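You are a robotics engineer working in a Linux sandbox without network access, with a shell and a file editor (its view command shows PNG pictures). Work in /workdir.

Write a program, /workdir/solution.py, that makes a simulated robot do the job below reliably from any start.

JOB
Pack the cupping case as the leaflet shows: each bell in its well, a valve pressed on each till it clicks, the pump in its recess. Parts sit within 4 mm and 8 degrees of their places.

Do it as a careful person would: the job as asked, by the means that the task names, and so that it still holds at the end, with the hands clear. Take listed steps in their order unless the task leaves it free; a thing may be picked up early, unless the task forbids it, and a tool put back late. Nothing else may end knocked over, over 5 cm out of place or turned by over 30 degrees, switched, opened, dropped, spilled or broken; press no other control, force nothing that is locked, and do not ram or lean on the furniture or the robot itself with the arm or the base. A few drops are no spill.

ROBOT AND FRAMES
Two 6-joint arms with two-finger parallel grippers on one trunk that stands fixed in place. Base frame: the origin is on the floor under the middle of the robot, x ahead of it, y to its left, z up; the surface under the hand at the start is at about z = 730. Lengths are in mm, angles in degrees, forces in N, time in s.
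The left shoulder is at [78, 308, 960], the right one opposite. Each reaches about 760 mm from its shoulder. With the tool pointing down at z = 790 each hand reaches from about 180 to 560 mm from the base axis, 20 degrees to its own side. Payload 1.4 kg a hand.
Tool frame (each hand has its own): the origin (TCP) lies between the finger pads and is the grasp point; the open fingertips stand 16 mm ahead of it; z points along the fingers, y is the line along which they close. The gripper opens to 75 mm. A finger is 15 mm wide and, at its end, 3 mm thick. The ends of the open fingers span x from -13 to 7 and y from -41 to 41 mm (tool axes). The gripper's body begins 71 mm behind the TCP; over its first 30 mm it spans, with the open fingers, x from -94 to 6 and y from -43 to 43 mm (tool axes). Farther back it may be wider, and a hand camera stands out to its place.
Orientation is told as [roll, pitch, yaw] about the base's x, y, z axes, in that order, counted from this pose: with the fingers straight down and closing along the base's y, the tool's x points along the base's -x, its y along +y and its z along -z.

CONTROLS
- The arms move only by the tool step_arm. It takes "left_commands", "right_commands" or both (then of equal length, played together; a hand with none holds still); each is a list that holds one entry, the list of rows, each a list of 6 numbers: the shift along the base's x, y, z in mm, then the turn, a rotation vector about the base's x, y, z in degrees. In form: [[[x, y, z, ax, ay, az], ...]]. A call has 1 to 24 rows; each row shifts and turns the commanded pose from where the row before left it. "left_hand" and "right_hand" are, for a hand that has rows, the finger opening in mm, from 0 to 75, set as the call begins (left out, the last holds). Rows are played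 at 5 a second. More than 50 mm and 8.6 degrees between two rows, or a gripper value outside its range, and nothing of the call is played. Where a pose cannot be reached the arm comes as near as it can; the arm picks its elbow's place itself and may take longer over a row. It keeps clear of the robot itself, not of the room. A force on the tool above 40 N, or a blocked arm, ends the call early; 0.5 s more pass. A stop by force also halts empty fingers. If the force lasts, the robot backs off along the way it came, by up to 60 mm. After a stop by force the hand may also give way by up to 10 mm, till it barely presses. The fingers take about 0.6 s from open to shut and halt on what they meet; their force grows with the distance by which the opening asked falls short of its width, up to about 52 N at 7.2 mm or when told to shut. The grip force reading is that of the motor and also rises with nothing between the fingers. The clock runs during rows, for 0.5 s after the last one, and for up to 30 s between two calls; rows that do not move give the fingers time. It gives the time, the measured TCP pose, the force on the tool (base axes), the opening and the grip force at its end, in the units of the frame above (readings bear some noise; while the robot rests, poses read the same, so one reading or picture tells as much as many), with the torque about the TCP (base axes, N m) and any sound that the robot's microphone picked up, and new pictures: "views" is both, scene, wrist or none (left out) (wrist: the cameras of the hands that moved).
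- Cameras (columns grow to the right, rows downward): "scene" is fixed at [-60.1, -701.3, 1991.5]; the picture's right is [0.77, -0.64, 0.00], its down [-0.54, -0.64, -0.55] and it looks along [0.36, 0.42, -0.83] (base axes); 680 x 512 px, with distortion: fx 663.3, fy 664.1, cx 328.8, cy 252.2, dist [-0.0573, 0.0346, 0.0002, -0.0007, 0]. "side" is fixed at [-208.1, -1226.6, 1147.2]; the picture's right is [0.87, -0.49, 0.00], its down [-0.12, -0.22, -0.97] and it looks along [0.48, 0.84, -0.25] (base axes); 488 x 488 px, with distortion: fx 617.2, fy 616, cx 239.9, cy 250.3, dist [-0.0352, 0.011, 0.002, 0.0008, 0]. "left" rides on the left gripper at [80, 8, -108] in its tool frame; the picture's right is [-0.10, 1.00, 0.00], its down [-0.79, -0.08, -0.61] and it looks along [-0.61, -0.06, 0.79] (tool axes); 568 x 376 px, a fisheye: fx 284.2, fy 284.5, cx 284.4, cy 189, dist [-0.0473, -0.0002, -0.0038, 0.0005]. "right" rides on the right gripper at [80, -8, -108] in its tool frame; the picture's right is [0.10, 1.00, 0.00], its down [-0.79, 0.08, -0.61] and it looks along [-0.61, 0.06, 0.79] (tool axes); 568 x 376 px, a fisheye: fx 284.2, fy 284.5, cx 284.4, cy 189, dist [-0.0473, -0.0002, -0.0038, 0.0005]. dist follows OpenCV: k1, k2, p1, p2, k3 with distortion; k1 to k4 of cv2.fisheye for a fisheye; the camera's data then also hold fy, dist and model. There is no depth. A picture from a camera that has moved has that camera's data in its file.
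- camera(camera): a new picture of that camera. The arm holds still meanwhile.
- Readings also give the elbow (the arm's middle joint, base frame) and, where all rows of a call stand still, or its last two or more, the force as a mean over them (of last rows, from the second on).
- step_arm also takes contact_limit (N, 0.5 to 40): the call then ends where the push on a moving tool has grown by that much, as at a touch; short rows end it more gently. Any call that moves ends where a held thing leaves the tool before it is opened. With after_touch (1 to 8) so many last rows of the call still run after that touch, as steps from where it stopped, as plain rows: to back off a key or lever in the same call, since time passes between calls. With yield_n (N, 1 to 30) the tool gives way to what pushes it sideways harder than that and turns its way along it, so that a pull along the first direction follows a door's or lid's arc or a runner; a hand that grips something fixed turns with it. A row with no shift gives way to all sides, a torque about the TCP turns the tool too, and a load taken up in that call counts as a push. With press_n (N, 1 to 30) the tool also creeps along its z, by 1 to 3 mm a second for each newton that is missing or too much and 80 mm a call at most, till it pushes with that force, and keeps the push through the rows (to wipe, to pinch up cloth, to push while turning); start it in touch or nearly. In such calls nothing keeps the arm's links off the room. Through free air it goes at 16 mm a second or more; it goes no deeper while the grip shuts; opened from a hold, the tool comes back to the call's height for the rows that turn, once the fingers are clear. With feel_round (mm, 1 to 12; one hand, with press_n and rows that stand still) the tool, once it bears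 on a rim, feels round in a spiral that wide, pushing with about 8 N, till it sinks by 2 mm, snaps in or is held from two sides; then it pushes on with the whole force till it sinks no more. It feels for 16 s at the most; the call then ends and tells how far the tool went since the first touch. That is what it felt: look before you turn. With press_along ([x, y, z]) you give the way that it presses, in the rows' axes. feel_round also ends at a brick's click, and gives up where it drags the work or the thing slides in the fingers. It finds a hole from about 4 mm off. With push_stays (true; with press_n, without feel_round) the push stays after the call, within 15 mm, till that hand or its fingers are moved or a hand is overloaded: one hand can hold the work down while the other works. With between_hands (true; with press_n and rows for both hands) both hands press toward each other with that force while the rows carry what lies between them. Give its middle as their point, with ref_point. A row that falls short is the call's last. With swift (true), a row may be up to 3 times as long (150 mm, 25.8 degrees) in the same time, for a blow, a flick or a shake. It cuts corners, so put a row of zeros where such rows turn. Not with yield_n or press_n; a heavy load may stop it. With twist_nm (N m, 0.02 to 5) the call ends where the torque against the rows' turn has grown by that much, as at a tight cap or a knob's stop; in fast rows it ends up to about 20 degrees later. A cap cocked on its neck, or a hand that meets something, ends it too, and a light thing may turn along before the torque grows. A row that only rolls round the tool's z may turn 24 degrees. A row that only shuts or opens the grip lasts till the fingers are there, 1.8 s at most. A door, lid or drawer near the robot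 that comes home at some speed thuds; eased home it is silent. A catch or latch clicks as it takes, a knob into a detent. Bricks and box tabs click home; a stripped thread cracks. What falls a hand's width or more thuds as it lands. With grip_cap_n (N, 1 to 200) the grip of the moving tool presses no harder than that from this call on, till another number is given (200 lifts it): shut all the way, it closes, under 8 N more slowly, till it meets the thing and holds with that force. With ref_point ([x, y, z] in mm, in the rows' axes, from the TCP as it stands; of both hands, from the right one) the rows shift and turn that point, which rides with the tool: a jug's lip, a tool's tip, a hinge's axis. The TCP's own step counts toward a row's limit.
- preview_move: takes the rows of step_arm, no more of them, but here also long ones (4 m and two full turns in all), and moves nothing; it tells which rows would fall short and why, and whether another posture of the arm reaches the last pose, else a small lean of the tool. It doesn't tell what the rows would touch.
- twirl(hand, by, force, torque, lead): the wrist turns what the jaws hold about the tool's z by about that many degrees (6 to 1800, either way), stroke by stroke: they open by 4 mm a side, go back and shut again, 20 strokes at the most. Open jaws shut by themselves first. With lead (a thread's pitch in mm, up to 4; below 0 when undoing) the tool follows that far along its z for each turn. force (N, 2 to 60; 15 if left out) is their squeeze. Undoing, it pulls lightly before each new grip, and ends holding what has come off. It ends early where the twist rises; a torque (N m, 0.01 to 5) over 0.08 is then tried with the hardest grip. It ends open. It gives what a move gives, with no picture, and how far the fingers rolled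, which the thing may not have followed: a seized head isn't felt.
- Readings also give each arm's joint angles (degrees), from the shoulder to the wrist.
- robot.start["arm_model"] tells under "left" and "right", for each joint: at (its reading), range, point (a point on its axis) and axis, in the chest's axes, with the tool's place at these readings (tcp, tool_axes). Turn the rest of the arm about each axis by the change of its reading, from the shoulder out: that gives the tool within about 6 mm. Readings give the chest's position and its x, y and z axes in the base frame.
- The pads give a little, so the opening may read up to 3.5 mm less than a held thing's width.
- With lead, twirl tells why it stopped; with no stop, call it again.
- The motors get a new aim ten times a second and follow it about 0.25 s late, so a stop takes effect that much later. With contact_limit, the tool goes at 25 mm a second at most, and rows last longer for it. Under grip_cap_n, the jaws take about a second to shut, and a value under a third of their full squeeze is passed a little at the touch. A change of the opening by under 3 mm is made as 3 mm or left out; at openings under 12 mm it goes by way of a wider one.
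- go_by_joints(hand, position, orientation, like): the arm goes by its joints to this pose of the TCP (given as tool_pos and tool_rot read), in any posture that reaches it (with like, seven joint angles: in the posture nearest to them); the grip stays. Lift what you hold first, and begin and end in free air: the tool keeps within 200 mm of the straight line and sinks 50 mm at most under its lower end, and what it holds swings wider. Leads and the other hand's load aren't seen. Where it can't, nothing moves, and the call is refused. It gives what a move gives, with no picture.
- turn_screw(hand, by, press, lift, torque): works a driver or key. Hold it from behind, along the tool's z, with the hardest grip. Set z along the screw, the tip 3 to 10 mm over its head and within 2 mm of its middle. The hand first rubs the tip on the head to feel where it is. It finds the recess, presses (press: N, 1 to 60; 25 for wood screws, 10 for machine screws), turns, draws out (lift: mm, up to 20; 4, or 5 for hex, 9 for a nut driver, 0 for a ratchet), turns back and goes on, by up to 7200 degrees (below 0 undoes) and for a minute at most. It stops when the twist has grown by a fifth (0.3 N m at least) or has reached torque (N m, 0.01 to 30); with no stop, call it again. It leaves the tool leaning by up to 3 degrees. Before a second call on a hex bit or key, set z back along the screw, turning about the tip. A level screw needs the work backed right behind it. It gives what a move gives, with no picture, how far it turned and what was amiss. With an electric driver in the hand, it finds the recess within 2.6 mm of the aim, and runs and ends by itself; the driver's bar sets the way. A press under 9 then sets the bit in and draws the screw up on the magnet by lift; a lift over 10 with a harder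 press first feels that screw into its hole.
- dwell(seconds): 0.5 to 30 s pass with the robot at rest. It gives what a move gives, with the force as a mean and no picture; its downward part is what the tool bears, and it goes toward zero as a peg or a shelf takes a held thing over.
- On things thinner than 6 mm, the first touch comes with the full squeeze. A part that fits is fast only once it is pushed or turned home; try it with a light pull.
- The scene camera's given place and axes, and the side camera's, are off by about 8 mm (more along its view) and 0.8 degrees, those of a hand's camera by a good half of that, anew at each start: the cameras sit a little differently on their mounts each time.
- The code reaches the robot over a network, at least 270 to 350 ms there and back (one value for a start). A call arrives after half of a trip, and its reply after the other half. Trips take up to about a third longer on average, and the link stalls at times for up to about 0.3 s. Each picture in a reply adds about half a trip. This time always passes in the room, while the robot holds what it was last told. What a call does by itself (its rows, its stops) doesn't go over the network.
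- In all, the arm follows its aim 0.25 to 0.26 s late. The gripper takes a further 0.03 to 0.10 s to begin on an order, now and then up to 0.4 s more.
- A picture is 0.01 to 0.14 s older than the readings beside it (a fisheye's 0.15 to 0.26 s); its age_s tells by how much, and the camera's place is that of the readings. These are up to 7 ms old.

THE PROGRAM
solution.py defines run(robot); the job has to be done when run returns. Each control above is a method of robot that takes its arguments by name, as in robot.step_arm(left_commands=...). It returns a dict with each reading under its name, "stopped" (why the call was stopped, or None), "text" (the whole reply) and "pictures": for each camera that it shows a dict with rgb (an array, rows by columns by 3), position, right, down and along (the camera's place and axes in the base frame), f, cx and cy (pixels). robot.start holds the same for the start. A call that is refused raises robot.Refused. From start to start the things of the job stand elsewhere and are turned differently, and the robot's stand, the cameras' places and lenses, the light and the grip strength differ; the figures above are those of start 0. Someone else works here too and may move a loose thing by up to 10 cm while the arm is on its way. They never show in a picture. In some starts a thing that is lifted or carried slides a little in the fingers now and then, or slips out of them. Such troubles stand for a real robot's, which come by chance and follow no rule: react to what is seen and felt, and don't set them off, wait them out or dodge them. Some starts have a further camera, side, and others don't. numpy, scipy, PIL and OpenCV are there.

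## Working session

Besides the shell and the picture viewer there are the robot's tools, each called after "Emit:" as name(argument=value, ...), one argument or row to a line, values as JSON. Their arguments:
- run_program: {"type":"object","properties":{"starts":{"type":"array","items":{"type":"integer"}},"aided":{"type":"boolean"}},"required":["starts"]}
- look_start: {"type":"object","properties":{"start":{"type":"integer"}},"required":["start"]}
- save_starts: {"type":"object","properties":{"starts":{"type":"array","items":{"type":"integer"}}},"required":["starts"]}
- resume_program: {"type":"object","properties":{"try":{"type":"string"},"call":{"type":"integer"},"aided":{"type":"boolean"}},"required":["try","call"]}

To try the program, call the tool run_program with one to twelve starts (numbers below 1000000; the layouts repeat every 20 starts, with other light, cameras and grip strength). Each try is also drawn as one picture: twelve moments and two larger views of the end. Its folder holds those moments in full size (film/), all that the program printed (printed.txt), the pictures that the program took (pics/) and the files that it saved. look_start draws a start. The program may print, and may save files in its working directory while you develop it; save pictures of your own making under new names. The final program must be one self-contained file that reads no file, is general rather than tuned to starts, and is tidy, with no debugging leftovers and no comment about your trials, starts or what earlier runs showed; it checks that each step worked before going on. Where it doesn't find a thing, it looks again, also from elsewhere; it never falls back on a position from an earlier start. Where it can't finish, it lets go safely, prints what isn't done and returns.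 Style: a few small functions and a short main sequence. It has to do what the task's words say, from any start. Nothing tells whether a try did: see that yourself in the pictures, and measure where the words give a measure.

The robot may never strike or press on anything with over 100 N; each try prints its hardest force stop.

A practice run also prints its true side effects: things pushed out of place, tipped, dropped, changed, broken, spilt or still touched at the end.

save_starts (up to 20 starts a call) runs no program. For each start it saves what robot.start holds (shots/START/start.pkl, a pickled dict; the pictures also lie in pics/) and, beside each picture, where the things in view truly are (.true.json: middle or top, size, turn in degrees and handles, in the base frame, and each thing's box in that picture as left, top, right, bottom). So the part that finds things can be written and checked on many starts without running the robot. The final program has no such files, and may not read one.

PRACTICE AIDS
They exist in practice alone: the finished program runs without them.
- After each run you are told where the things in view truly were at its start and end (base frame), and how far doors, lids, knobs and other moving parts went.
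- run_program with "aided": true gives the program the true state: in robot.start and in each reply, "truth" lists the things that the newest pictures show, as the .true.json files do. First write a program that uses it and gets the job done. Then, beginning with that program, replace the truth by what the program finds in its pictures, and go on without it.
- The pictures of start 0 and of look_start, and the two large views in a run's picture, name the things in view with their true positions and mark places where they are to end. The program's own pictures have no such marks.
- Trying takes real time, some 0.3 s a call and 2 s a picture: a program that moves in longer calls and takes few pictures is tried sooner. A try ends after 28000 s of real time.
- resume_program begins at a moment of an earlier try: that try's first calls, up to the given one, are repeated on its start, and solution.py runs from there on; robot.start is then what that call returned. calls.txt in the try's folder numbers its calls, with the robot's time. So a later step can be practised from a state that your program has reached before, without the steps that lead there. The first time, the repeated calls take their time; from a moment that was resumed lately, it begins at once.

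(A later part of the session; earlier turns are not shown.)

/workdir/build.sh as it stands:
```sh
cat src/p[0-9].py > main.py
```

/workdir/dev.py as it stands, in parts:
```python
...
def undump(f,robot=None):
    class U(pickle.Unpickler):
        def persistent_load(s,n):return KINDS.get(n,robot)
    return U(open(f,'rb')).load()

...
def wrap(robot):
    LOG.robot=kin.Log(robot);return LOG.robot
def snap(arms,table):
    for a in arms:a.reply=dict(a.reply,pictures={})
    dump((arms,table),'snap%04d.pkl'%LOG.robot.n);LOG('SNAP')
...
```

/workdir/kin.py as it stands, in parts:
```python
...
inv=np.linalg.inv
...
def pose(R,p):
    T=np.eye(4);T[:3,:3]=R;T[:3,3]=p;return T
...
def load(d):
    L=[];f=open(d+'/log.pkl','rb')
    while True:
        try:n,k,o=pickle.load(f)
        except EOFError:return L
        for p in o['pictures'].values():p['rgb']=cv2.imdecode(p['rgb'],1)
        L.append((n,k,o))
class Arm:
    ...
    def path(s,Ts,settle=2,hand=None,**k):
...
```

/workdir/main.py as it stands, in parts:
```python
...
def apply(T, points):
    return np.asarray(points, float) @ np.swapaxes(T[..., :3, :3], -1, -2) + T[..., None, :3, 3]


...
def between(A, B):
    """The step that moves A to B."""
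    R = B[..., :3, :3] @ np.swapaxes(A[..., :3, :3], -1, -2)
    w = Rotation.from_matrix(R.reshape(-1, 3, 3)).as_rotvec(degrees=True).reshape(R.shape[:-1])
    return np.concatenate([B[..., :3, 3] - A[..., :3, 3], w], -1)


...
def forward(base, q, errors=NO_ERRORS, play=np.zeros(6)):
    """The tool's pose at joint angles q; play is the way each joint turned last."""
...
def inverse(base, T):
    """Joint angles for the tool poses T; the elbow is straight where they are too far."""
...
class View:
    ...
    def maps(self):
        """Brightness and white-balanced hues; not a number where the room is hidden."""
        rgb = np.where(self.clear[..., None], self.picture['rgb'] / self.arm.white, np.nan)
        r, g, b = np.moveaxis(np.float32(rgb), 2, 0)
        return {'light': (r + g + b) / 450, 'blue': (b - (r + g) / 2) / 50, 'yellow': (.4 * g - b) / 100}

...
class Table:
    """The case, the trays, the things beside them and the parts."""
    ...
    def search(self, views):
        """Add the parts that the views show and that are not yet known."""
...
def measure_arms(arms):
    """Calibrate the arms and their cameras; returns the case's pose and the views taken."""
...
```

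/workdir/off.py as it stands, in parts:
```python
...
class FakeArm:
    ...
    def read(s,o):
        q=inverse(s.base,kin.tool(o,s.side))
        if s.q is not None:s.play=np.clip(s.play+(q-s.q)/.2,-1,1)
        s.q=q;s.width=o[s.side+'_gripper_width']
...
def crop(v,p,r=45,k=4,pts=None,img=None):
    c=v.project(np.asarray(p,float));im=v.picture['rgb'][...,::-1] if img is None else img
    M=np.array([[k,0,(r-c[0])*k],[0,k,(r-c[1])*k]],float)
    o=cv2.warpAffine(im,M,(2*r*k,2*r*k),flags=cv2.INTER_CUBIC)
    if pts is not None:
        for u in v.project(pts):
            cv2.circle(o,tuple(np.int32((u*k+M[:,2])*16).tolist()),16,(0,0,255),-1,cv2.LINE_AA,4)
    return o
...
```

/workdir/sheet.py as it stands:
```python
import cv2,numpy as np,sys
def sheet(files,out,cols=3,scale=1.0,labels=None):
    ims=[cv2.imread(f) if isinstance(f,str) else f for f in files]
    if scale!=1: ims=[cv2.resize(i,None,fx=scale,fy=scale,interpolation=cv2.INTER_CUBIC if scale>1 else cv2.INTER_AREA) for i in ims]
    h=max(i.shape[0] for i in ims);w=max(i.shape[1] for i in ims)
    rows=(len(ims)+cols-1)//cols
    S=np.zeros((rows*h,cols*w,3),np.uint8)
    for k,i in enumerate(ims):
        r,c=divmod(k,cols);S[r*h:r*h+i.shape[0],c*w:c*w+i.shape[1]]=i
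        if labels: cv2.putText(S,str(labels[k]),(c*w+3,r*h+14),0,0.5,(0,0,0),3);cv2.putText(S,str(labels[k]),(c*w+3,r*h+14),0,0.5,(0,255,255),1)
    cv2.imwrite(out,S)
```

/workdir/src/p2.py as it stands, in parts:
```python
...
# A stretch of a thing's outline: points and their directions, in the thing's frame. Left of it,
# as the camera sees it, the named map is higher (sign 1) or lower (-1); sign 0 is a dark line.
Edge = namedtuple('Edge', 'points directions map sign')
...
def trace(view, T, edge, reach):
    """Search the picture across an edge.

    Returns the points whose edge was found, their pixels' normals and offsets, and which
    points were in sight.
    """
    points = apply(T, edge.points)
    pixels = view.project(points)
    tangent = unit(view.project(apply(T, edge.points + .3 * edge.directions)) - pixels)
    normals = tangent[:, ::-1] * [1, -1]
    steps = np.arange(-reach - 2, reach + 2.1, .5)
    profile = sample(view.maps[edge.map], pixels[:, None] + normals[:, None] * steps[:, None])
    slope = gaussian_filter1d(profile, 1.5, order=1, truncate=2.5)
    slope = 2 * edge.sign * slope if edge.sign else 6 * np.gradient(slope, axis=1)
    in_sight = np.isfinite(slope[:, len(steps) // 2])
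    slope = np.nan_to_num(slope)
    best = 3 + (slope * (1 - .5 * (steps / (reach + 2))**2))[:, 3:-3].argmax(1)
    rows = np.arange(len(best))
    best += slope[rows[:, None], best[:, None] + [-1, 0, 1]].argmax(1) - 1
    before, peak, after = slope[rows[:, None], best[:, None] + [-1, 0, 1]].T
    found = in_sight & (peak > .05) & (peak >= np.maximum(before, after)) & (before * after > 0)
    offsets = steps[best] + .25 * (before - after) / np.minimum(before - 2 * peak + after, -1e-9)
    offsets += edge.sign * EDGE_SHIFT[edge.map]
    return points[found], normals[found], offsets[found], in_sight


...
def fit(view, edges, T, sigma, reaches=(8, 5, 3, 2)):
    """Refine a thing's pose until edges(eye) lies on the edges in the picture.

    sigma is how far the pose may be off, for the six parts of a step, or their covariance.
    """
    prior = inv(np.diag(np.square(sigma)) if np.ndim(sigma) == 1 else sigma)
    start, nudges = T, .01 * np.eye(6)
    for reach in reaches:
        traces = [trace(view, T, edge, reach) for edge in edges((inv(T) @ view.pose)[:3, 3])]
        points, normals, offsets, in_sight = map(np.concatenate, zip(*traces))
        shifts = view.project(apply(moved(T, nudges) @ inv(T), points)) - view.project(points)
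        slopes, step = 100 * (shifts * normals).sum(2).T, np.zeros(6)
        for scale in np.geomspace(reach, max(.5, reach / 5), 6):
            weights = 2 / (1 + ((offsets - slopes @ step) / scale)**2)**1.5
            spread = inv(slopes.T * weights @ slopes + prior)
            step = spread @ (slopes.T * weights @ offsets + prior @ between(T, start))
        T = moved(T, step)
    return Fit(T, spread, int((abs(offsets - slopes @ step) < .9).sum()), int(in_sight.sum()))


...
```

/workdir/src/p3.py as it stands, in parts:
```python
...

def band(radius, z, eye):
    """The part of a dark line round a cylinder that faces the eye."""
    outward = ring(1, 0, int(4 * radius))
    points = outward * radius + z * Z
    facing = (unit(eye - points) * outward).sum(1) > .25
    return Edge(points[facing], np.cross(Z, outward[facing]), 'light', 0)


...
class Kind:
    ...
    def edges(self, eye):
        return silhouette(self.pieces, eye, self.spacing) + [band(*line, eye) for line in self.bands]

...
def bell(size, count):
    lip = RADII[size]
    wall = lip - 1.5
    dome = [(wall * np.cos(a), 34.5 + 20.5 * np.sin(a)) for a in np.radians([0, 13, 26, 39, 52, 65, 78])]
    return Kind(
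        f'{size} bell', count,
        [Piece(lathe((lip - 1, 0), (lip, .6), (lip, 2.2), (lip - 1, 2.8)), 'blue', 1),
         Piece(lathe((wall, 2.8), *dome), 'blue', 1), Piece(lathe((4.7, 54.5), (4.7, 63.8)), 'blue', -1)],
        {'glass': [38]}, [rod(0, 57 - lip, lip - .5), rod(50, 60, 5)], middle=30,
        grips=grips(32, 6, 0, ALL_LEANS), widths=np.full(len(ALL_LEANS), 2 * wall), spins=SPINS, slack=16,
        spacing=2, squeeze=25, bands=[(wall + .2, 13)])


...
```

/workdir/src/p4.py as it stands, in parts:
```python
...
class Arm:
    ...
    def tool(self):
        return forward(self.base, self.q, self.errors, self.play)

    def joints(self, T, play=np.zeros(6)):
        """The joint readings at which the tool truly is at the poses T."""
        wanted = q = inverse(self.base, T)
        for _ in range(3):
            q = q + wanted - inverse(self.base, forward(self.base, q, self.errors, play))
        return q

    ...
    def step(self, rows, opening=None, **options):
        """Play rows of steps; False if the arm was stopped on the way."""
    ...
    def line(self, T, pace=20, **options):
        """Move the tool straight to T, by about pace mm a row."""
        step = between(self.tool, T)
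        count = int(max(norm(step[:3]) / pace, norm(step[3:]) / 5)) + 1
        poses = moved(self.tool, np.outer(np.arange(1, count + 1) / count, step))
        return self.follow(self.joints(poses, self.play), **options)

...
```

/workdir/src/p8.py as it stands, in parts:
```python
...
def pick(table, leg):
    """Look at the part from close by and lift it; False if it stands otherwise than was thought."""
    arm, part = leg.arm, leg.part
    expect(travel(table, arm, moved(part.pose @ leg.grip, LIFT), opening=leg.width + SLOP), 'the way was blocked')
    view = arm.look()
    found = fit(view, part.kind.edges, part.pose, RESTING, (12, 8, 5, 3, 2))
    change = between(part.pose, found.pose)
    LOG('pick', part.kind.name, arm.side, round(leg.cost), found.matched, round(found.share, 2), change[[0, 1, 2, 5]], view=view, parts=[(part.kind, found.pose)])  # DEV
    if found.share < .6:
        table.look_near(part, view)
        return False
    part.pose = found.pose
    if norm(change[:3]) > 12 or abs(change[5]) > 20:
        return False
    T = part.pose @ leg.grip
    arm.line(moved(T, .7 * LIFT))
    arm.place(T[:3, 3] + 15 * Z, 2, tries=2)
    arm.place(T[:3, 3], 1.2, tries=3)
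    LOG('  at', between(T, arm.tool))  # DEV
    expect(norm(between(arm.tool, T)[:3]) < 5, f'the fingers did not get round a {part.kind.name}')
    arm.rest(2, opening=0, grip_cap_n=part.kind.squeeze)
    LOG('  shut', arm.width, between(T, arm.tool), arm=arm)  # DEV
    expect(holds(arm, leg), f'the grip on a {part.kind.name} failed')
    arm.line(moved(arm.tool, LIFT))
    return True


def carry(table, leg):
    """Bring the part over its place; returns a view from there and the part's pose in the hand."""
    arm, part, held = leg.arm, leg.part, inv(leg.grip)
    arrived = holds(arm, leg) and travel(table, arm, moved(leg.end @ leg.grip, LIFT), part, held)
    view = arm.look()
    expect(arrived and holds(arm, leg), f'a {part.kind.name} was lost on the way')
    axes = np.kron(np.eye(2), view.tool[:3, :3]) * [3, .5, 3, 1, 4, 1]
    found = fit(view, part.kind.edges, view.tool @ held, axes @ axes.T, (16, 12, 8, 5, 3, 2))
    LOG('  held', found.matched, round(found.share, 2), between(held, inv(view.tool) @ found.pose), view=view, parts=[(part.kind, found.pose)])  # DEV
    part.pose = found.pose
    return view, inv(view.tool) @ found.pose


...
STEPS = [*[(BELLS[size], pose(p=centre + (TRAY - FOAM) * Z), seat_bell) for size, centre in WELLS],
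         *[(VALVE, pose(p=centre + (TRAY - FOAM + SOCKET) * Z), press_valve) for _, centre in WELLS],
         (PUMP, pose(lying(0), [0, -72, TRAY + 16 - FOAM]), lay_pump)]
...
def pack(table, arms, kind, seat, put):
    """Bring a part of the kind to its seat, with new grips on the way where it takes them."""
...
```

Emit:
run_program(
  starts=[6,0],
  aided=true,
)

```text
start 6: the program crashed; ended at 176 s after 82 calls; force stops 0; side effects: none; picture: runs/011_start6/film.png
truly, at the start (base frame, mm): cupping case middle [446.0, 98.0, 744.0], turned -88.0 degrees; medium cupping bell middle [367.0, 382.0, 766.0], turned 162.0 degrees; large cupping bell middle [375.0, 467.0, 766.0], turned 34.0 degrees; large cupping bell middle [500.0, 491.0, 766.0], turned 0.0 degrees; large cupping bell middle [386.0, 301.0, 766.0], turned -155.0 degrees; small cupping bell middle [538.0, 410.0, 766.0], turned 96.0 degrees; small cupping bell middle [426.0, 565.0, 762.0], turned 169.0 degrees; medium cupping bell middle [475.0, 384.0, 766.0], turned -105.0 degrees; medium cupping bell middle [282.0, 420.0, 766.0], turned -168.0 degrees; hand pump middle [315.0, -206.0, 750.0], turned 86.0 degrees; cup valve middle [510.0, -115.0, 745.0], turned 0.0 degrees; cup valve middle [488.0, -196.0, 742.0], turned -128.0 degrees; cup valve middle [489.0, -313.0, 743.0], turned 90.0 degrees; cup valve middle [479.0, -274.0, 743.0], turned -153.0 degrees; cup valve middle [463.0, -118.0, 742.0], turned 77.0 degrees; cup valve middle [391.0, -187.0, 743.0], turned 125.0 degrees
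truly, at the end (base frame, mm): cupping case middle [446.0, 98.0, 744.0], turned -88.0 degrees; medium cupping bell middle [367.0, 382.0, 766.0], turned 162.0 degrees; large cupping bell middle [375.0, 467.0, 766.0], turned 34.0 degrees; large cupping bell middle [500.0, 491.0, 766.0], turned 0.0 degrees; large cupping bell middle [368.0, 185.0, 786.0], turned -177.0 degrees; small cupping bell middle [538.0, 410.0, 766.0], turned 96.0 degrees; small cupping bell middle [426.0, 565.0, 762.0], turned 169.0 degrees; medium cupping bell middle [475.0, 384.0, 766.0], turned -105.0 degrees; medium cupping bell middle [282.0, 420.0, 766.0], turned -168.0 degrees; hand pump middle [315.0, -206.0, 750.0], turned 86.0 degrees; cup valve middle [510.0, -115.0, 745.0], turned 0.0 degrees; cup valve middle [488.0, -196.0, 742.0], turned -128.0 degrees; cup valve middle [489.0, -313.0, 743.0], turned 90.0 degrees; cup valve middle [479.0, -274.0, 743.0], turned -153.0 degrees; cup valve middle [463.0, -118.0, 742.0], turned 77.0 degrees; cup valve middle [391.0, -187.0, 743.0], turned 125.0 degrees
Traceback (most recent call last):
  File "solution.py", line 10, in run
    pack(t,arms,*step)
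    ~~~~^^^^^^^^^^^^^^
  File "/workdir/main.py", line 1137, in pack
    leg = plan(table, arms, [part for part in table.parts if part.kind is kind and not part.packed], goal, hosts)
  File "/workdir/main.py", line 872, in plan
    kind = parts[0].kind
           ~~~~~^^^
IndexError: list index out of range

start 0: the program crashed; ended at 278 s after 144 calls; force stops 0; side effects: cs cup0 is still touched; picture: runs/011_start0/film.png
truly, at the start (base frame, mm): cupping case middle [480.0, -100.0, 744.0], turned -90.0 degrees; medium cupping bell middle [480.0, 218.0, 766.0], turned -10.0 degrees; large cupping bell middle [345.0, 154.0, 766.0], turned 147.0 degrees; large cupping bell middle [550.0, 291.0, 766.0], turned 0.0 degrees; large cupping bell middle [450.0, 119.0, 766.0], turned 0.0 degrees; small cupping bell middle [548.0, 93.0, 766.0], turned -124.0 degrees; small cupping bell middle [432.0, 278.0, 766.0], turned -17.0 degrees; medium cupping bell middle [550.0, 205.0, 766.0], turned 0.0 degrees; medium cupping bell middle [412.0, 378.0, 762.0], turned -72.0 degrees; hand pump middle [376.0, -398.0, 750.0], turned 92.0 degrees; cup valve middle [551.0, -341.0, 742.0], turned -69.0 degrees; cup valve middle [442.0, -334.0, 742.0], turned -146.0 degrees; cup valve middle [521.0, -427.0, 742.0], turned -167.0 degrees; cup valve middle [562.0, -521.0, 743.0], turned 145.0 degrees; cup valve middle [311.0, -124.0, 738.0], turned 160.0 degrees; cup valve middle [512.0, -346.0, 743.0], turned -178.0 degrees
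truly, at the end (base frame, mm): cupping case middle [481.0, -100.0, 744.0], turned -90.0 degrees; medium cupping bell middle [553.0, 5.0, 833.0], turned -28.0 degrees; large cupping bell middle [554.0, -65.0, 767.0], turned 118.0 degrees; large cupping bell middle [553.0, -206.0, 767.0], turned -39.0 degrees; large cupping bell middle [553.0, -135.0, 767.0], turned -16.0 degrees; small cupping bell middle [548.0, 93.0, 766.0], turned -124.0 degrees; small cupping bell middle [432.0, 278.0, 766.0], turned -17.0 degrees; medium cupping bell middle [550.0, 205.0, 766.0], turned 0.0 degrees; medium cupping bell middle [412.0, 378.0, 762.0], turned -72.0 degrees; hand pump middle [376.0, -398.0, 750.0], turned 92.0 degrees; cup valve middle [551.0, -341.0, 742.0], turned -69.0 degrees; cup valve middle [442.0, -334.0, 742.0], turned -146.0 degrees; cup valve middle [521.0, -427.0, 742.0], turned -167.0 degrees; cup valve middle [562.0, -521.0, 743.0], turned 145.0 degrees; cup valve middle [311.0, -124.0, 738.0], turned 160.0 degrees; cup valve middle [512.0, -346.0, 743.0], turned -178.0 degrees
Traceback (most recent call last):
  File "solution.py", line 10, in run
    pack(t,arms,*step)
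    ~~~~^^^^^^^^^^^^^^
  File "/workdir/main.py", line 1145, in pack
    return put(table, leg, view, held, seat)
  File "/workdir/main.py", line 1075, in seat_bell
    line_up(arm, held, goal, FOAM - TRAY + 4, .7)
    ~~~~~~~^^^^^^^^^^^^^^^^^^^^^^^^^^^^^^^^^^^^^^
  File "/workdir/main.py", line 1063, in line_up
    arm.line(pose(R, goal[:3, 3] + (height + 12) * Z) @ inv(held))
    ~~~~~~~~^^^^^^^^^^^^^^^^^^^^^^^^^^^^^^^^^^^^^^^^^^^^^^^^^^^^^^
  File "/workdir/main.py", line 613, in line
    return self.follow(self.joints(poses, self.play), **options)
           ~~~~~~~~~~~^^^^^^^^^^^^^^^^^^^^^^^^^^^^^^^^^^^^^^^^^^
  File "/workdir/main.py", line 606, in follow
    return self.step(between(poses[:-1], poses[1:]), **options)
           ~~~~~~~~~^^^^^^^^^^^^^^^^^^^^^^^^^^^^^^^^^^^^^^^^^^^
  File "/workdir/main.py", line 595, in step
    self.note(self.robot.step_arm(**options))
              ~~~~~~~~~~~~~~~~~~~^^^^^^^^^^^
  File "/workdir/kin.py", line 49, in f
    o=getattr(s.r,n)(**k);s.n+=1;s.put(n,k,o);return o
Refused: row 2 steps farther than a row can; nothing moved
```

```bash
cd /workdir; cut -c1-200 runs/011_start6/trace.txt
```

```text
#54 SNAP 
#57 pick large bell left 1 117 0.68 [ 0.1 -0.1  0.3  4.7] [o001]
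#62   at [ 0.  -0.5 -0.1 -0.4  0.4  0.1] 
#63   shut 52.2 [ 0.3  0.2 -0.2 -0.4  0.4 -0.1] F[-0.6, -0.4, 0.3] 
#66   held 28 0.3 [-12.6  -0.   -6.5  -0.8 -36.9  -0.3] [o002]
#66   case 218 0.98 [ 0.9  0.2 -0.2  0.  -0.1  0. ] [0.1 0.1 0.2] [o003]
#72   lined [-111.6   42.9   12.9   -0.2   -0.7   -0.5] 
#73   in [-110.4   43.3   36.2] F[1.4, -1.2, 9.2] 
#75   felt [-110.6   46.3   36.1] F[-3.8, -1.3, 5.8] left hand out of reach, approached as far as the arm can: row 2 (row 2: joint 4 at its end (1 is at the shoulder); short by 0.0 mm and 0.0 degrees)
#76   seated [-112.6   47.2   34.4] F[-3.6, -0.8, 15.4] 
#78 SNAP 
#80 pick large bell left 1 0 0.0 [0. 0. 0. 0.] [o004]
#82 pick large bell left 1 0 0.0 [0. 0. 0. 0.] [o005]
```

```bash
cd /workdir; cut -c1-160 runs/011_start0/trace.txt; cat > ov.py <<'E'
import sys,cv2
from sheet import sheet
# ov.py run n... [crop]
ims=[]
for a in sys.argv[1:]:
    if not a.isdigit():d=a;continue
    ims.append(cv2.imread('runs/%s/o%03d.jpg'%(d,int(a)))[60:660,268:868])
sheet(ims,'v/a.png',3,.8)
E
python3 ov.py 011_start6 1 2 011_start0 1 2 5 $(grep held runs/011_start0/trace.txt | tail -1 | sed 's/.*\[o\(...\)\]/\1/')
```

```text
#54 SNAP 
#56 pick large bell right 2 145 0.85 [-0.3 -0.4  2.5 -2.4] [o001]
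#61   at [ 0.3  1.5  0.3  0.3 -0.   0.4] 
#62   shut 52.2 [0.4 1.7 1.2 0.3 0.1 0.5] F[-1.5, -1.9, 0.3] 
#65   held 83 0.55 [ 1.2 -0.   0.7 -0.  -3.   0.1] [o002]
#65   case 144 0.99 [-0.3  1.   0.1  0.1  0.   0.2] [0.1 0.2 0.2] [o003]
#71   lined [-1.1 -0.9 -0.9 -0.1 -0.  -0.2] 
#72   in [ 1.2  0.4 14.3] F[9.4, 4.1, -0.5] 
#74   felt [ 3.  -1.   2.7] F[2.5, 1.7, 7.8] the right tool went since the first touch: [-0.6, -2.1, 0.1]
#75   seated [ 3.1 -0.9  2.5] F[2.4, 1.9, 7.4] 
#77 SNAP 
#79 pick large bell right 3 141 0.82 [-1.  -0.3  1.3  0.3] [o004]
#82   at [-0.1  0.5 -0.3 -0.5 -0.2  0.1] 
#83   shut 52.5 [-1.2  0.1 -3.1 -0.5 -0.3  0.1] F[-3.0, -2.6, -0.2] 
#86   held 96 0.63 [-3.6  0.1 -0.9 -0.4 -3.9  0.2] [o005]
#86   case 170 0.98 [ 1.   0.6  0.3 -0.   0.1  0.1] [0.1 0.1 0.2] [o006]
#92   lined [-1.1 -0.7 -2.   0.4  0.2  0.2] 
#93   in [-0.1 -0.5  9. ] F[0.2, 0.7, 0.8] 
#94   seated [2.2 0.  3.2] F[-1.3, -0.2, 2.0] 
#96 SNAP 
#99 pick large bell left 9 133 0.78 [ 1.4 -1.5 -1.  -1.8] [o007]
#105   at [ 0.1  0.1 -1.3  0.2 -0.6  0.5] 
#106   shut 52.5 [-0.9  0.3 -2.4  0.3 -0.5  0.2] F[-0.4, 0.6, 0.0] 
#109   held 80 0.54 [-2.8 -0.2 -4.6  0.4 -1.8 -0.1] [o008]
#112   down [-0.  0.  1.] -0.57 F[3.1, -7.3, 2.6] 
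#117 pick large bell right 2 123 0.72 [-0.8  0.4  2.2 -1.1] [o009]
#120   at [-0.6  0.4  0.6  0.   0.1  0.1] 
#121   shut 51.2 [-1.7 -0.1 -0.4  0.   0.1 -0. ] F[0.8, -0.1, 0.7] 
#124   held 75 0.52 [-2.9 -0.   1.2 -0.1 -2.9  0.1] [o010]
#124   case 231 1.0 [ 1.6  1.1  0.1 -0.   0.   0.1] [0.1 0.1 0.2] [o011]
#127   lined [ 0.3 -0.1 -0.2  0.6 -0.1 -0.1] 
#128   in [-0.3 -1.2  7.2] F[-2.1, 0.5, 0.8] 
#129   seated [ 1.3 -1.2  3.3] F[-4.3, 0.2, 2.3] 
#131 SNAP 
#134 pick medium bell left 2 115 0.74 [ 1.  -1.4 -0.3 -2.5] [o012]
#139   at [-0.6 -0.3 -0.6  0.1  0.2  0.1] 
#140   shut 42.2 [-0.8 -0.5 -1.   0.2  0.3 -0.1] F[-1.1, 1.0, 0.0] 
#143   held 79 0.63 [-2.4 -0.3 -4.6  0.6 -4.8 -0.1] [o013]
#143   case 182 1.0 [ 2.3  0.1  0.3 -0.   0.1 -0.1] [0.1 0.2 0.2] [o014]
```

View /workdir/v/a.png

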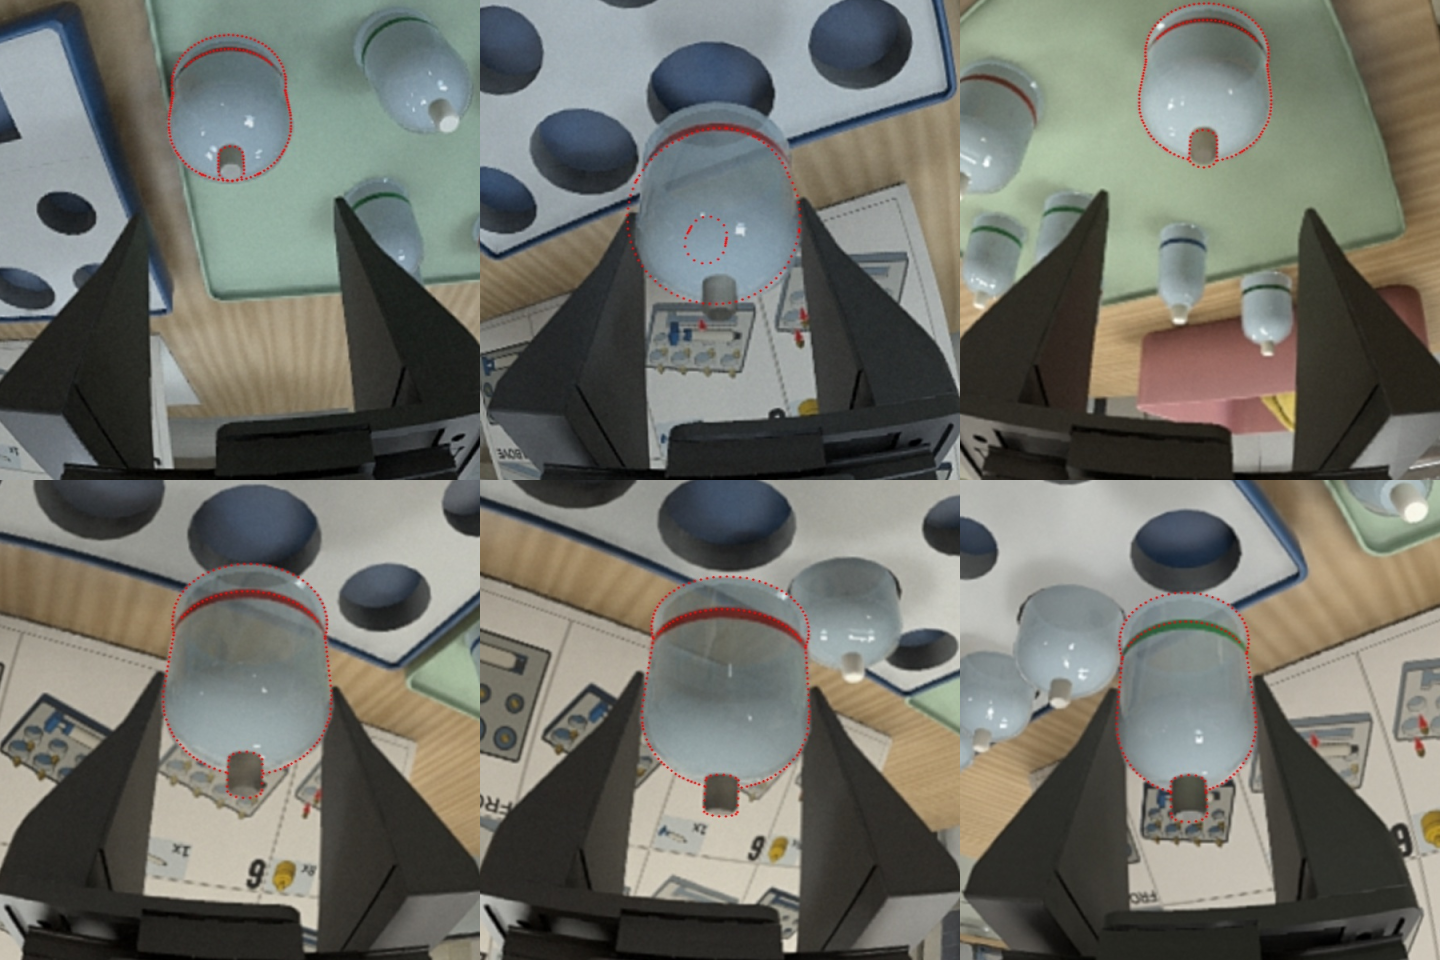

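```bash
cd /workdir; cat > t7.py <<'E'
from dev import *
from off import crop
from sheet import sheet
ims=[]
for d,n in (('011_start6',2),('011_start0',2),('011_start0',8),('011_start0',13)):
    v,parts,_=undump('runs/%s/o%03d.pkl'%(d,n));k,T=parts[0]
    c=apply(v.tool,[[0,0,14]])[0]
    ims.append(crop(v,c,80,3))
    img=np.uint8(np.clip(np.nan_to_num(v.maps['blue'])*250+128,0,255));ims.append(crop(v,c,80,3,None,np.dstack([img]*3)))
    rgb=np.log(v.picture['rgb']/v.arm.white+10);img=np.uint8(np.clip(np.ptp(rgb,axis=2)*400,0,255));ims.append(crop(v,c,80,3,None,np.dstack([img]*3)))
sheet(ims[:9],'v/a.png',3)
L=kin.load('runs/011_start0')
for i in (65,86,109,124,143):
    print(i,[(t['centre'],t['tilt'],t['foot_top_z']) for t in L[i][2]['truth'] if t['centre'][2]>790], L[i][2]['pictures'][list(L[i][2]['pictures'])[0]]['age_s'])
E
python3 t7.py
```

```text
65 [([554.0, -64.0, 832.0], 0, [800.0, 864.0])] 0.176
86 [([554.0, -130.0, 835.0], 1, [803.0, 868.0])] 0.178
109 [([316.0, -198.0, 833.0], 0, [801.0, 866.0])] 0.165
124 [([555.0, -200.0, 829.0], 0, [797.0, 861.0])] 0.177
143 [([552.0, 5.0, 833.0], 1, [801.0, 866.0])] 0.192
```

View /workdir/v/a.png

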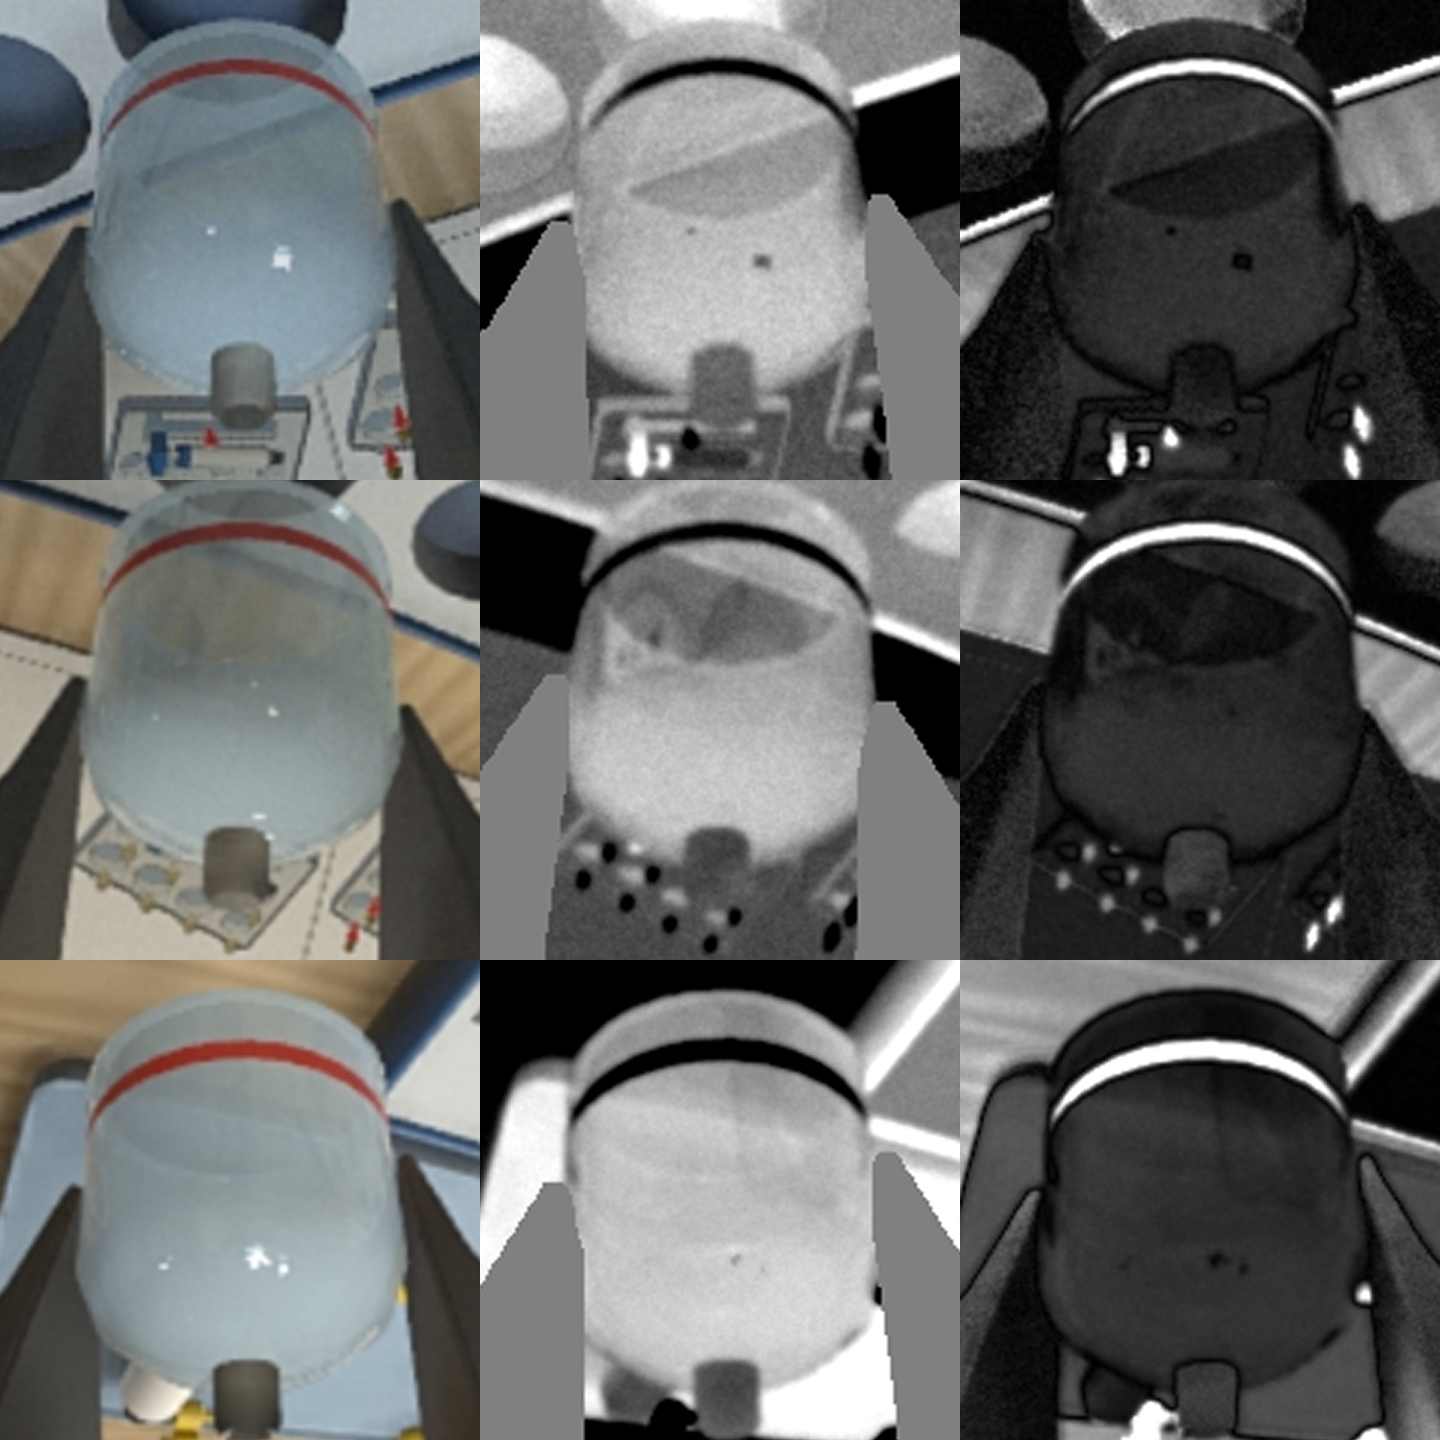

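```bash
cd /workdir; python3 - <<'E'
s=open('src/p2.py').read()
s=s.replace("higher (sign 1) or lower (-1); sign 0 is a dark line.","higher (sign 1) or lower (-1).")
s=s.replace("""    slope = gaussian_filter1d(profile, 1.5, order=1, truncate=2.5)
    slope = 2 * edge.sign * slope if edge.sign else 6 * np.gradient(slope, axis=1)
""","""    slope = 2 * edge.sign * gaussian_filter1d(profile, 1.5, order=1, truncate=2.5)
""")
s=s.replace("weights = 2 / (1 + ((offsets - slopes @ step) / scale)**2)**1.5","weights = .5 / scale**2 / (1 + ((offsets - slopes @ step) / scale)**2)**1.5")
open('src/p2.py','w').write(s)
s=open('src/p3.py').read()
s=s.replace('''def band(radius, z, eye):
    """The part of a dark line round a cylinder that faces the eye."""''','''def band(radius, z, sign, eye):
    """The side that faces the eye of a dark band's upper (sign 1) or lower (-1) edge."""''').replace("np.cross(Z, outward[facing]), 'light', 0)","np.cross(Z, outward[facing]), 'light', sign)")
s=s.replace("bands=[(wall + .2, 13)]","bands=[(wall + .2, 11.3, -1), (wall + .2, 14.7, 1)]")
open('src/p3.py','w').write(s)
s=open('src/p4.py').read()
s=s.replace('''        wanted = q = inverse(self.base, T)
        for _ in range(3):
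            q = q + wanted - inverse(self.base, forward(self.base, q, self.errors, play))
''','''        q = inverse(self.base, T)
        for _ in range(3):
            q = inverse(self.base, T @ inv(forward(self.base, q, self.errors, play)) @ forward(self.base, q))
''')
s=s.replace('''        return self.step(between(poses[:-1], poses[1:]), **options)''','''        rows = between(poses[:-1], poses[1:])
        splits = 1 + np.int32(np.maximum(norm(rows[:, :3], axis=1) / 45, norm(rows[:, 3:], axis=1) / 8))
        return self.step(np.repeat(rows / splits[:, None], splits, 0), **options)''')
open('src/p4.py','w').write(s)
s=open('src/p8.py').read()
s=s.replace("[3, .5, 3, 1, 4, 1]","[2, .5, 2, .4, .5, .4]").replace("(16, 12, 8, 5, 3, 2)","(12, 8, 5, 3, 2)")
open('src/p8.py','w').write(s)
E
sh build.sh; cat > t7.py <<'E'
from dev import *
for d in ('011_start6','011_start0'):
  for l in open(f'runs/{d}/trace.txt'):
    if ' held ' in l or ' pick ' in l:
        n=l.split('[o')[1][:3];v,parts,_=undump(f'runs/{d}/o{n}.pkl');k,T=parts[0]
        if 'held' in l:
            T=pose(p=T[:3,3]) if n!='002' or d[-1]=='0' else pose(p=apply(v.tool,[[1,0,-10.5]])[0]*[1,1,1]-32*Z+apply(pose(v.tool[:3,:3]),[[-2,0,21]])[0])
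        f=fit(v,k.edges,T,[2,2,2,.5,.5,.5],(12,8,5,3,2))
        r=[trace(v,f.pose,e,2) for e in k.edges((inv(f.pose)@v.pose)[:3,3])]
        print(l.split()[1],n,round(f.share,2),between(T,f.pose)[:5].round(1),[(len(x[2]),int(x[3].sum()),round(float(np.median(x[2])),1) if len(x[2]) else 0) for x in r])
E
python3 t7.py
```

```text
pick 001 0.67 [-0.1 -0.   0.6 -0.1 -0.2] [(38, 47, -0.0), (74, 75, -0.1), (20, 24, -0.2), (27, 27, -0.8), (27, 27, 0.3)]
held 002 0.53 [-0.   0.2 -0.2  0.3 -0.1] [(20, 47, 0.1), (32, 46, -0.4), (17, 24, -0.6), (31, 31, -0.4), (31, 31, 0.4)]
pick 004 0.0 [0. 0. 0. 0. 0.] [(0, 0, 0), (0, 0, 0), (0, 0, 0), (0, 0, 0), (0, 0, 0)]
pick 005 0.0 [0. 0. 0. 0. 0.] [(0, 0, 0), (0, 0, 0), (0, 0, 0), (0, 0, 0), (0, 0, 0)]
pick 001 0.85 [-0.1 -0.2  0.7  0.2 -0. ] [(47, 47, 0.0), (69, 70, -0.1), (17, 24, -0.3), (29, 29, -0.7), (29, 29, 0.2)]
held 002 0.58 [-1.  -0.4 -0.2 -0.2 -0.1] [(24, 47, 0.4), (38, 50, -0.8), (13, 24, -1.0), (32, 32, -0.4), (33, 33, 0.3)]
pick 004 0.84 [-0.2 -0.1  0.5  0.3  0. ] [(44, 47, 0.1), (69, 70, -0.1), (14, 24, -0.3), (30, 30, -0.6), (31, 31, 0.2)]
held 005 0.68 [-1.4 -0.7 -0.2  0.2  0.1] [(29, 48, 0.1), (44, 47, -0.1), (7, 24, -2.5), (35, 35, -0.6), (35, 35, 0.4)]
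pick 007 0.81 [ 0.1 -0.1 -0.3 -0.   0.2] [(47, 48, 0.0), (65, 68, 0.1), (17, 24, -0.1), (30, 30, -0.5), (29, 30, 0.4)]
held 008 0.62 [ 0.  -0.  -1.   0.2  0.3] [(36, 47, -0.1), (18, 44, 0.4), (16, 24, -0.3), (34, 34, -0.3), (34, 34, 0.7)]
pick 009 0.71 [-0.1 -0.1  0.6 -0.  -0. ] [(46, 46, 0.0), (60, 73, 0.1), (24, 24, -0.2), (26, 26, -0.9), (26, 26, 0.2)]
held 010 0.62 [-0.6 -0.5 -0.5 -0.1 -0.3] [(25, 46, 0.3), (32, 43, -0.7), (12, 24, -0.9), (31, 31, -0.4), (31, 31, 0.3)]
pick 012 0.75 [ 0.1 -0.  -0.1 -0.1 -0.2] [(40, 41, 0.0), (45, 64, -0.4), (23, 24, -0.2), (25, 25, -0.5), (25, 25, 0.4)]
held 013 0.65 [-0.6  0.5 -0.9 -0.2  0.1] [(29, 41, 0.2), (24, 35, -0.1), (16, 24, -2.7), (28, 28, -0.8), (28, 28, 0.2)]
```

```bash
cd /workdir; sed -i 's/if found.share < .6:\n        table/XX/; s/    if found.share < .6:$/    if found.share < .45:/' src/p8.py; sh build.sh; python3 stub.py 0 | tail -1; cat > solution.py <<'E'
import sys; sys.path.insert(0,'/workdir')
from dev import *
def run(robot):
    robot=wrap(robot)
    arms=[Arm(robot,h) for h in ('left','right')]
    case,views=measure_arms(arms)
    t=Table(case,views);t.search(views)
    try:
      for step in STEPS[:11]:
        snap(arms,t)
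        pack(t,arms,*step)
    except Exception as e:
        import traceback;print(traceback.format_exc()[-400:])
E
```

```text
684.9500000000141 423
```

Emit:
run_program(
  starts=[6,0,9],
  aided=true,
)

```text
start 6: the program ran to its end; ended at 635 s after 366 calls; force stops 0; side effects: none; picture: runs/012_start6/film.png
truly, at the start (base frame, mm): cupping case middle [446.0, 98.0, 744.0], turned -88.0 degrees; medium cupping bell middle [367.0, 382.0, 766.0], turned 162.0 degrees; large cupping bell middle [375.0, 467.0, 766.0], turned 34.0 degrees; large cupping bell middle [500.0, 491.0, 766.0], turned 0.0 degrees; large cupping bell middle [386.0, 301.0, 766.0], turned -155.0 degrees; small cupping bell middle [538.0, 410.0, 766.0], turned 96.0 degrees; small cupping bell middle [426.0, 565.0, 762.0], turned 169.0 degrees; medium cupping bell middle [475.0, 384.0, 766.0], turned -105.0 degrees; medium cupping bell middle [282.0, 420.0, 766.0], turned -168.0 degrees; hand pump middle [315.0, -206.0, 750.0], turned 86.0 degrees; cup valve middle [510.0, -115.0, 745.0], turned 0.0 degrees; cup valve middle [488.0, -196.0, 742.0], turned -128.0 degrees; cup valve middle [489.0, -313.0, 743.0], turned 90.0 degrees; cup valve middle [479.0, -274.0, 743.0], turned -153.0 degrees; cup valve middle [463.0, -118.0, 742.0], turned 77.0 degrees; cup valve middle [391.0, -187.0, 743.0], turned 125.0 degrees
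truly, at the end (base frame, mm): cupping case middle [444.0, 96.0, 744.0], turned -88.0 degrees; medium cupping bell middle [449.0, 61.0, 767.0], turned 108.0 degrees; large cupping bell middle [519.0, -7.0, 767.0], turned -54.0 degrees; large cupping bell middle [516.0, 64.0, 767.0], turned -59.0 degrees; large cupping bell middle [514.0, 134.0, 767.0], turned -177.0 degrees; small cupping bell middle [442.0, 201.0, 767.0], turned 17.0 degrees; small cupping bell middle [446.0, 131.0, 767.0], turned 176.0 degrees; medium cupping bell middle [451.0, -9.0, 767.0], turned -165.0 degrees; medium cupping bell middle [502.0, 194.0, 773.0], turned 134.0 degrees; hand pump middle [317.0, -206.0, 750.0], turned 86.0 degrees; cup valve middle [512.0, -114.0, 745.0], turned 0.0 degrees; cup valve middle [490.0, -196.0, 743.0], turned -128.0 degrees; cup valve middle [491.0, -312.0, 743.0], turned 89.0 degrees; cup valve middle [480.0, -274.0, 743.0], turned -153.0 degrees; cup valve middle [464.0, -118.0, 743.0], turned 77.0 degrees; cup valve middle [519.0, -7.0, 802.0], turned -16.0 degrees

start 0: the program ran to its end; ended at 230 s after 103 calls; force stops 1, the hardest at 40 N; side effects: none; picture: runs/012_start0/film.png
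truly, at the start (base frame, mm): cupping case middle [480.0, -100.0, 744.0], turned -90.0 degrees; medium cupping bell middle [480.0, 218.0, 766.0], turned -10.0 degrees; large cupping bell middle [345.0, 154.0, 766.0], turned 147.0 degrees; large cupping bell middle [550.0, 291.0, 766.0], turned 0.0 degrees; large cupping bell middle [450.0, 119.0, 766.0], turned 0.0 degrees; small cupping bell middle [548.0, 93.0, 766.0], turned -124.0 degrees; small cupping bell middle [432.0, 278.0, 766.0], turned -17.0 degrees; medium cupping bell middle [550.0, 205.0, 766.0], turned 0.0 degrees; medium cupping bell middle [412.0, 378.0, 762.0], turned -72.0 degrees; hand pump middle [376.0, -398.0, 750.0], turned 92.0 degrees; cup valve middle [551.0, -341.0, 742.0], turned -69.0 degrees; cup valve middle [442.0, -334.0, 742.0], turned -146.0 degrees; cup valve middle [521.0, -427.0, 742.0], turned -167.0 degrees; cup valve middle [562.0, -521.0, 743.0], turned 145.0 degrees; cup valve middle [311.0, -124.0, 738.0], turned 160.0 degrees; cup valve middle [512.0, -346.0, 743.0], turned -178.0 degrees
truly, at the end (base frame, mm): cupping case middle [494.0, -95.0, 744.0], turned -88.0 degrees; medium cupping bell middle [480.0, 218.0, 766.0], turned -10.0 degrees; large cupping bell middle [563.0, -57.0, 775.0], turned 107.0 degrees; large cupping bell middle [495.0, 275.0, 766.0], turned 0.0 degrees; large cupping bell middle [565.0, -127.0, 775.0], turned -19.0 degrees; small cupping bell middle [548.0, 93.0, 766.0], turned -124.0 degrees; small cupping bell middle [432.0, 278.0, 766.0], turned -17.0 degrees; medium cupping bell middle [550.0, 205.0, 766.0], turned 0.0 degrees; medium cupping bell middle [412.0, 378.0, 762.0], turned -72.0 degrees; hand pump middle [376.0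, -398.0, 750.0], turned 92.0 degrees; cup valve middle [551.0, -341.0, 742.0], turned -69.0 degrees; cup valve middle [442.0, -334.0, 742.0], turned -146.0 degrees; cup valve middle [521.0, -427.0, 742.0], turned -167.0 degrees; cup valve middle [562.0, -521.0, 743.0], turned 145.0 degrees; cup valve middle [311.0, -124.0, 738.0], turned 160.0 degrees; cup valve middle [512.0, -346.0, 743.0], turned -178.0 degrees
back (most recent call last):
  File "solution.py", line 11, in run
    pack(t,arms,*step)
    ~~~~^^^^^^^^^^^^^^
  File "/workdir/main.py", line 1138, in pack
    leg = plan(table, arms, [part for part in table.parts if part.kind is kind and not part.packed], goal, hosts)
  File "/workdir/main.py", line 873, in plan
    kind = parts[0].kind
           ~~~~~^^^
IndexError: list index out of range

start 9: the program ran to its end; ended at 334 s after 191 calls; force stops 0; side effects: none; picture: runs/012_start9/film.png
truly, at the start (base frame, mm): cupping case middle [389.0, -7.0, 744.0], turned -177.0 degrees; medium cupping bell middle [256.0, 469.0, 762.0], turned -61.0 degrees; large cupping bell middle [294.0, 278.0, 766.0], turned 114.0 degrees; large cupping bell middle [500.0, 391.0, 766.0], turned 0.0 degrees; large cupping bell middle [273.0, 366.0, 766.0], turned 98.0 degrees; small cupping bell middle [535.0, 204.0, 766.0], turned -8.0 degrees; small cupping bell middle [347.0, 388.0, 766.0], turned 7.0 degrees; medium cupping bell middle [500.0, 305.0, 766.0], turned 0.0 degrees; medium cupping bell middle [434.0, 201.0, 766.0], turned 111.0 degrees; hand pump middle [315.0, -306.0, 750.0], turned 86.0 degrees; cup valve middle [332.0, -155.0, 738.0], turned 176.0 degrees; cup valve middle [388.0, -219.0, 742.0], turned -116.0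 degrees; cup valve middle [492.0, -361.0, 742.0], turned -38.0 degrees; cup valve middle [510.0, -395.0, 745.0], turned 0.0 degrees; cup valve middle [471.0, -189.0, 742.0], turned -16.0 degrees; cup valve middle [254.0, -215.0, 742.0], turned 51.0 degrees
truly, at the end (base frame, mm): cupping case middle [389.0, -6.0, 744.0], turned -177.0 degrees; medium cupping bell middle [284.0, -14.0, 767.0], turned -38.0 degrees; large cupping bell middle [358.0, -80.0, 767.0], turned 31.0 degrees; large cupping bell middle [427.0, -77.0, 767.0], turned -59.0 degrees; large cupping bell middle [288.0, -83.0, 767.0], turned 7.0 degrees; small cupping bell middle [495.0, -4.0, 767.0], turned -32.0 degrees; small cupping bell middle [280.0, 374.0, 766.0], turned 3.0 degrees; medium cupping bell middle [354.0, -9.0, 767.0], turned -40.0 degrees; medium cupping bell middle [498.0, -74.0, 767.0], turned 83.0 degrees; hand pump middle [315.0, -306.0, 750.0], turned 86.0 degrees; cup valve middle [332.0, -155.0, 738.0], turned 176.0 degrees; cup valve middle [388.0, -219.0, 742.0], turned -116.0 degrees; cup valve middle [492.0, -361.0, 742.0], turned -38.0 degrees; cup valve middle [510.0, -395.0, 745.0], turned 0.0 degrees; cup valve middle [471.0, -189.0, 742.0], turned -16.0 degrees; cup valve middle [254.0, -215.0, 742.0], turned 51.0 degrees
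back (most recent call last):
  File "solution.py", line 11, in run
    pack(t,arms,*step)
    ~~~~^^^^^^^^^^^^^^
  File "/workdir/main.py", line 1138, in pack
    leg = plan(table, arms, [part for part in table.parts if part.kind is kind and not part.packed], goal, hosts)
  File "/workdir/main.py", line 873, in plan
    kind = parts[0].kind
           ~~~~~^^^
IndexError: list index out of range
```

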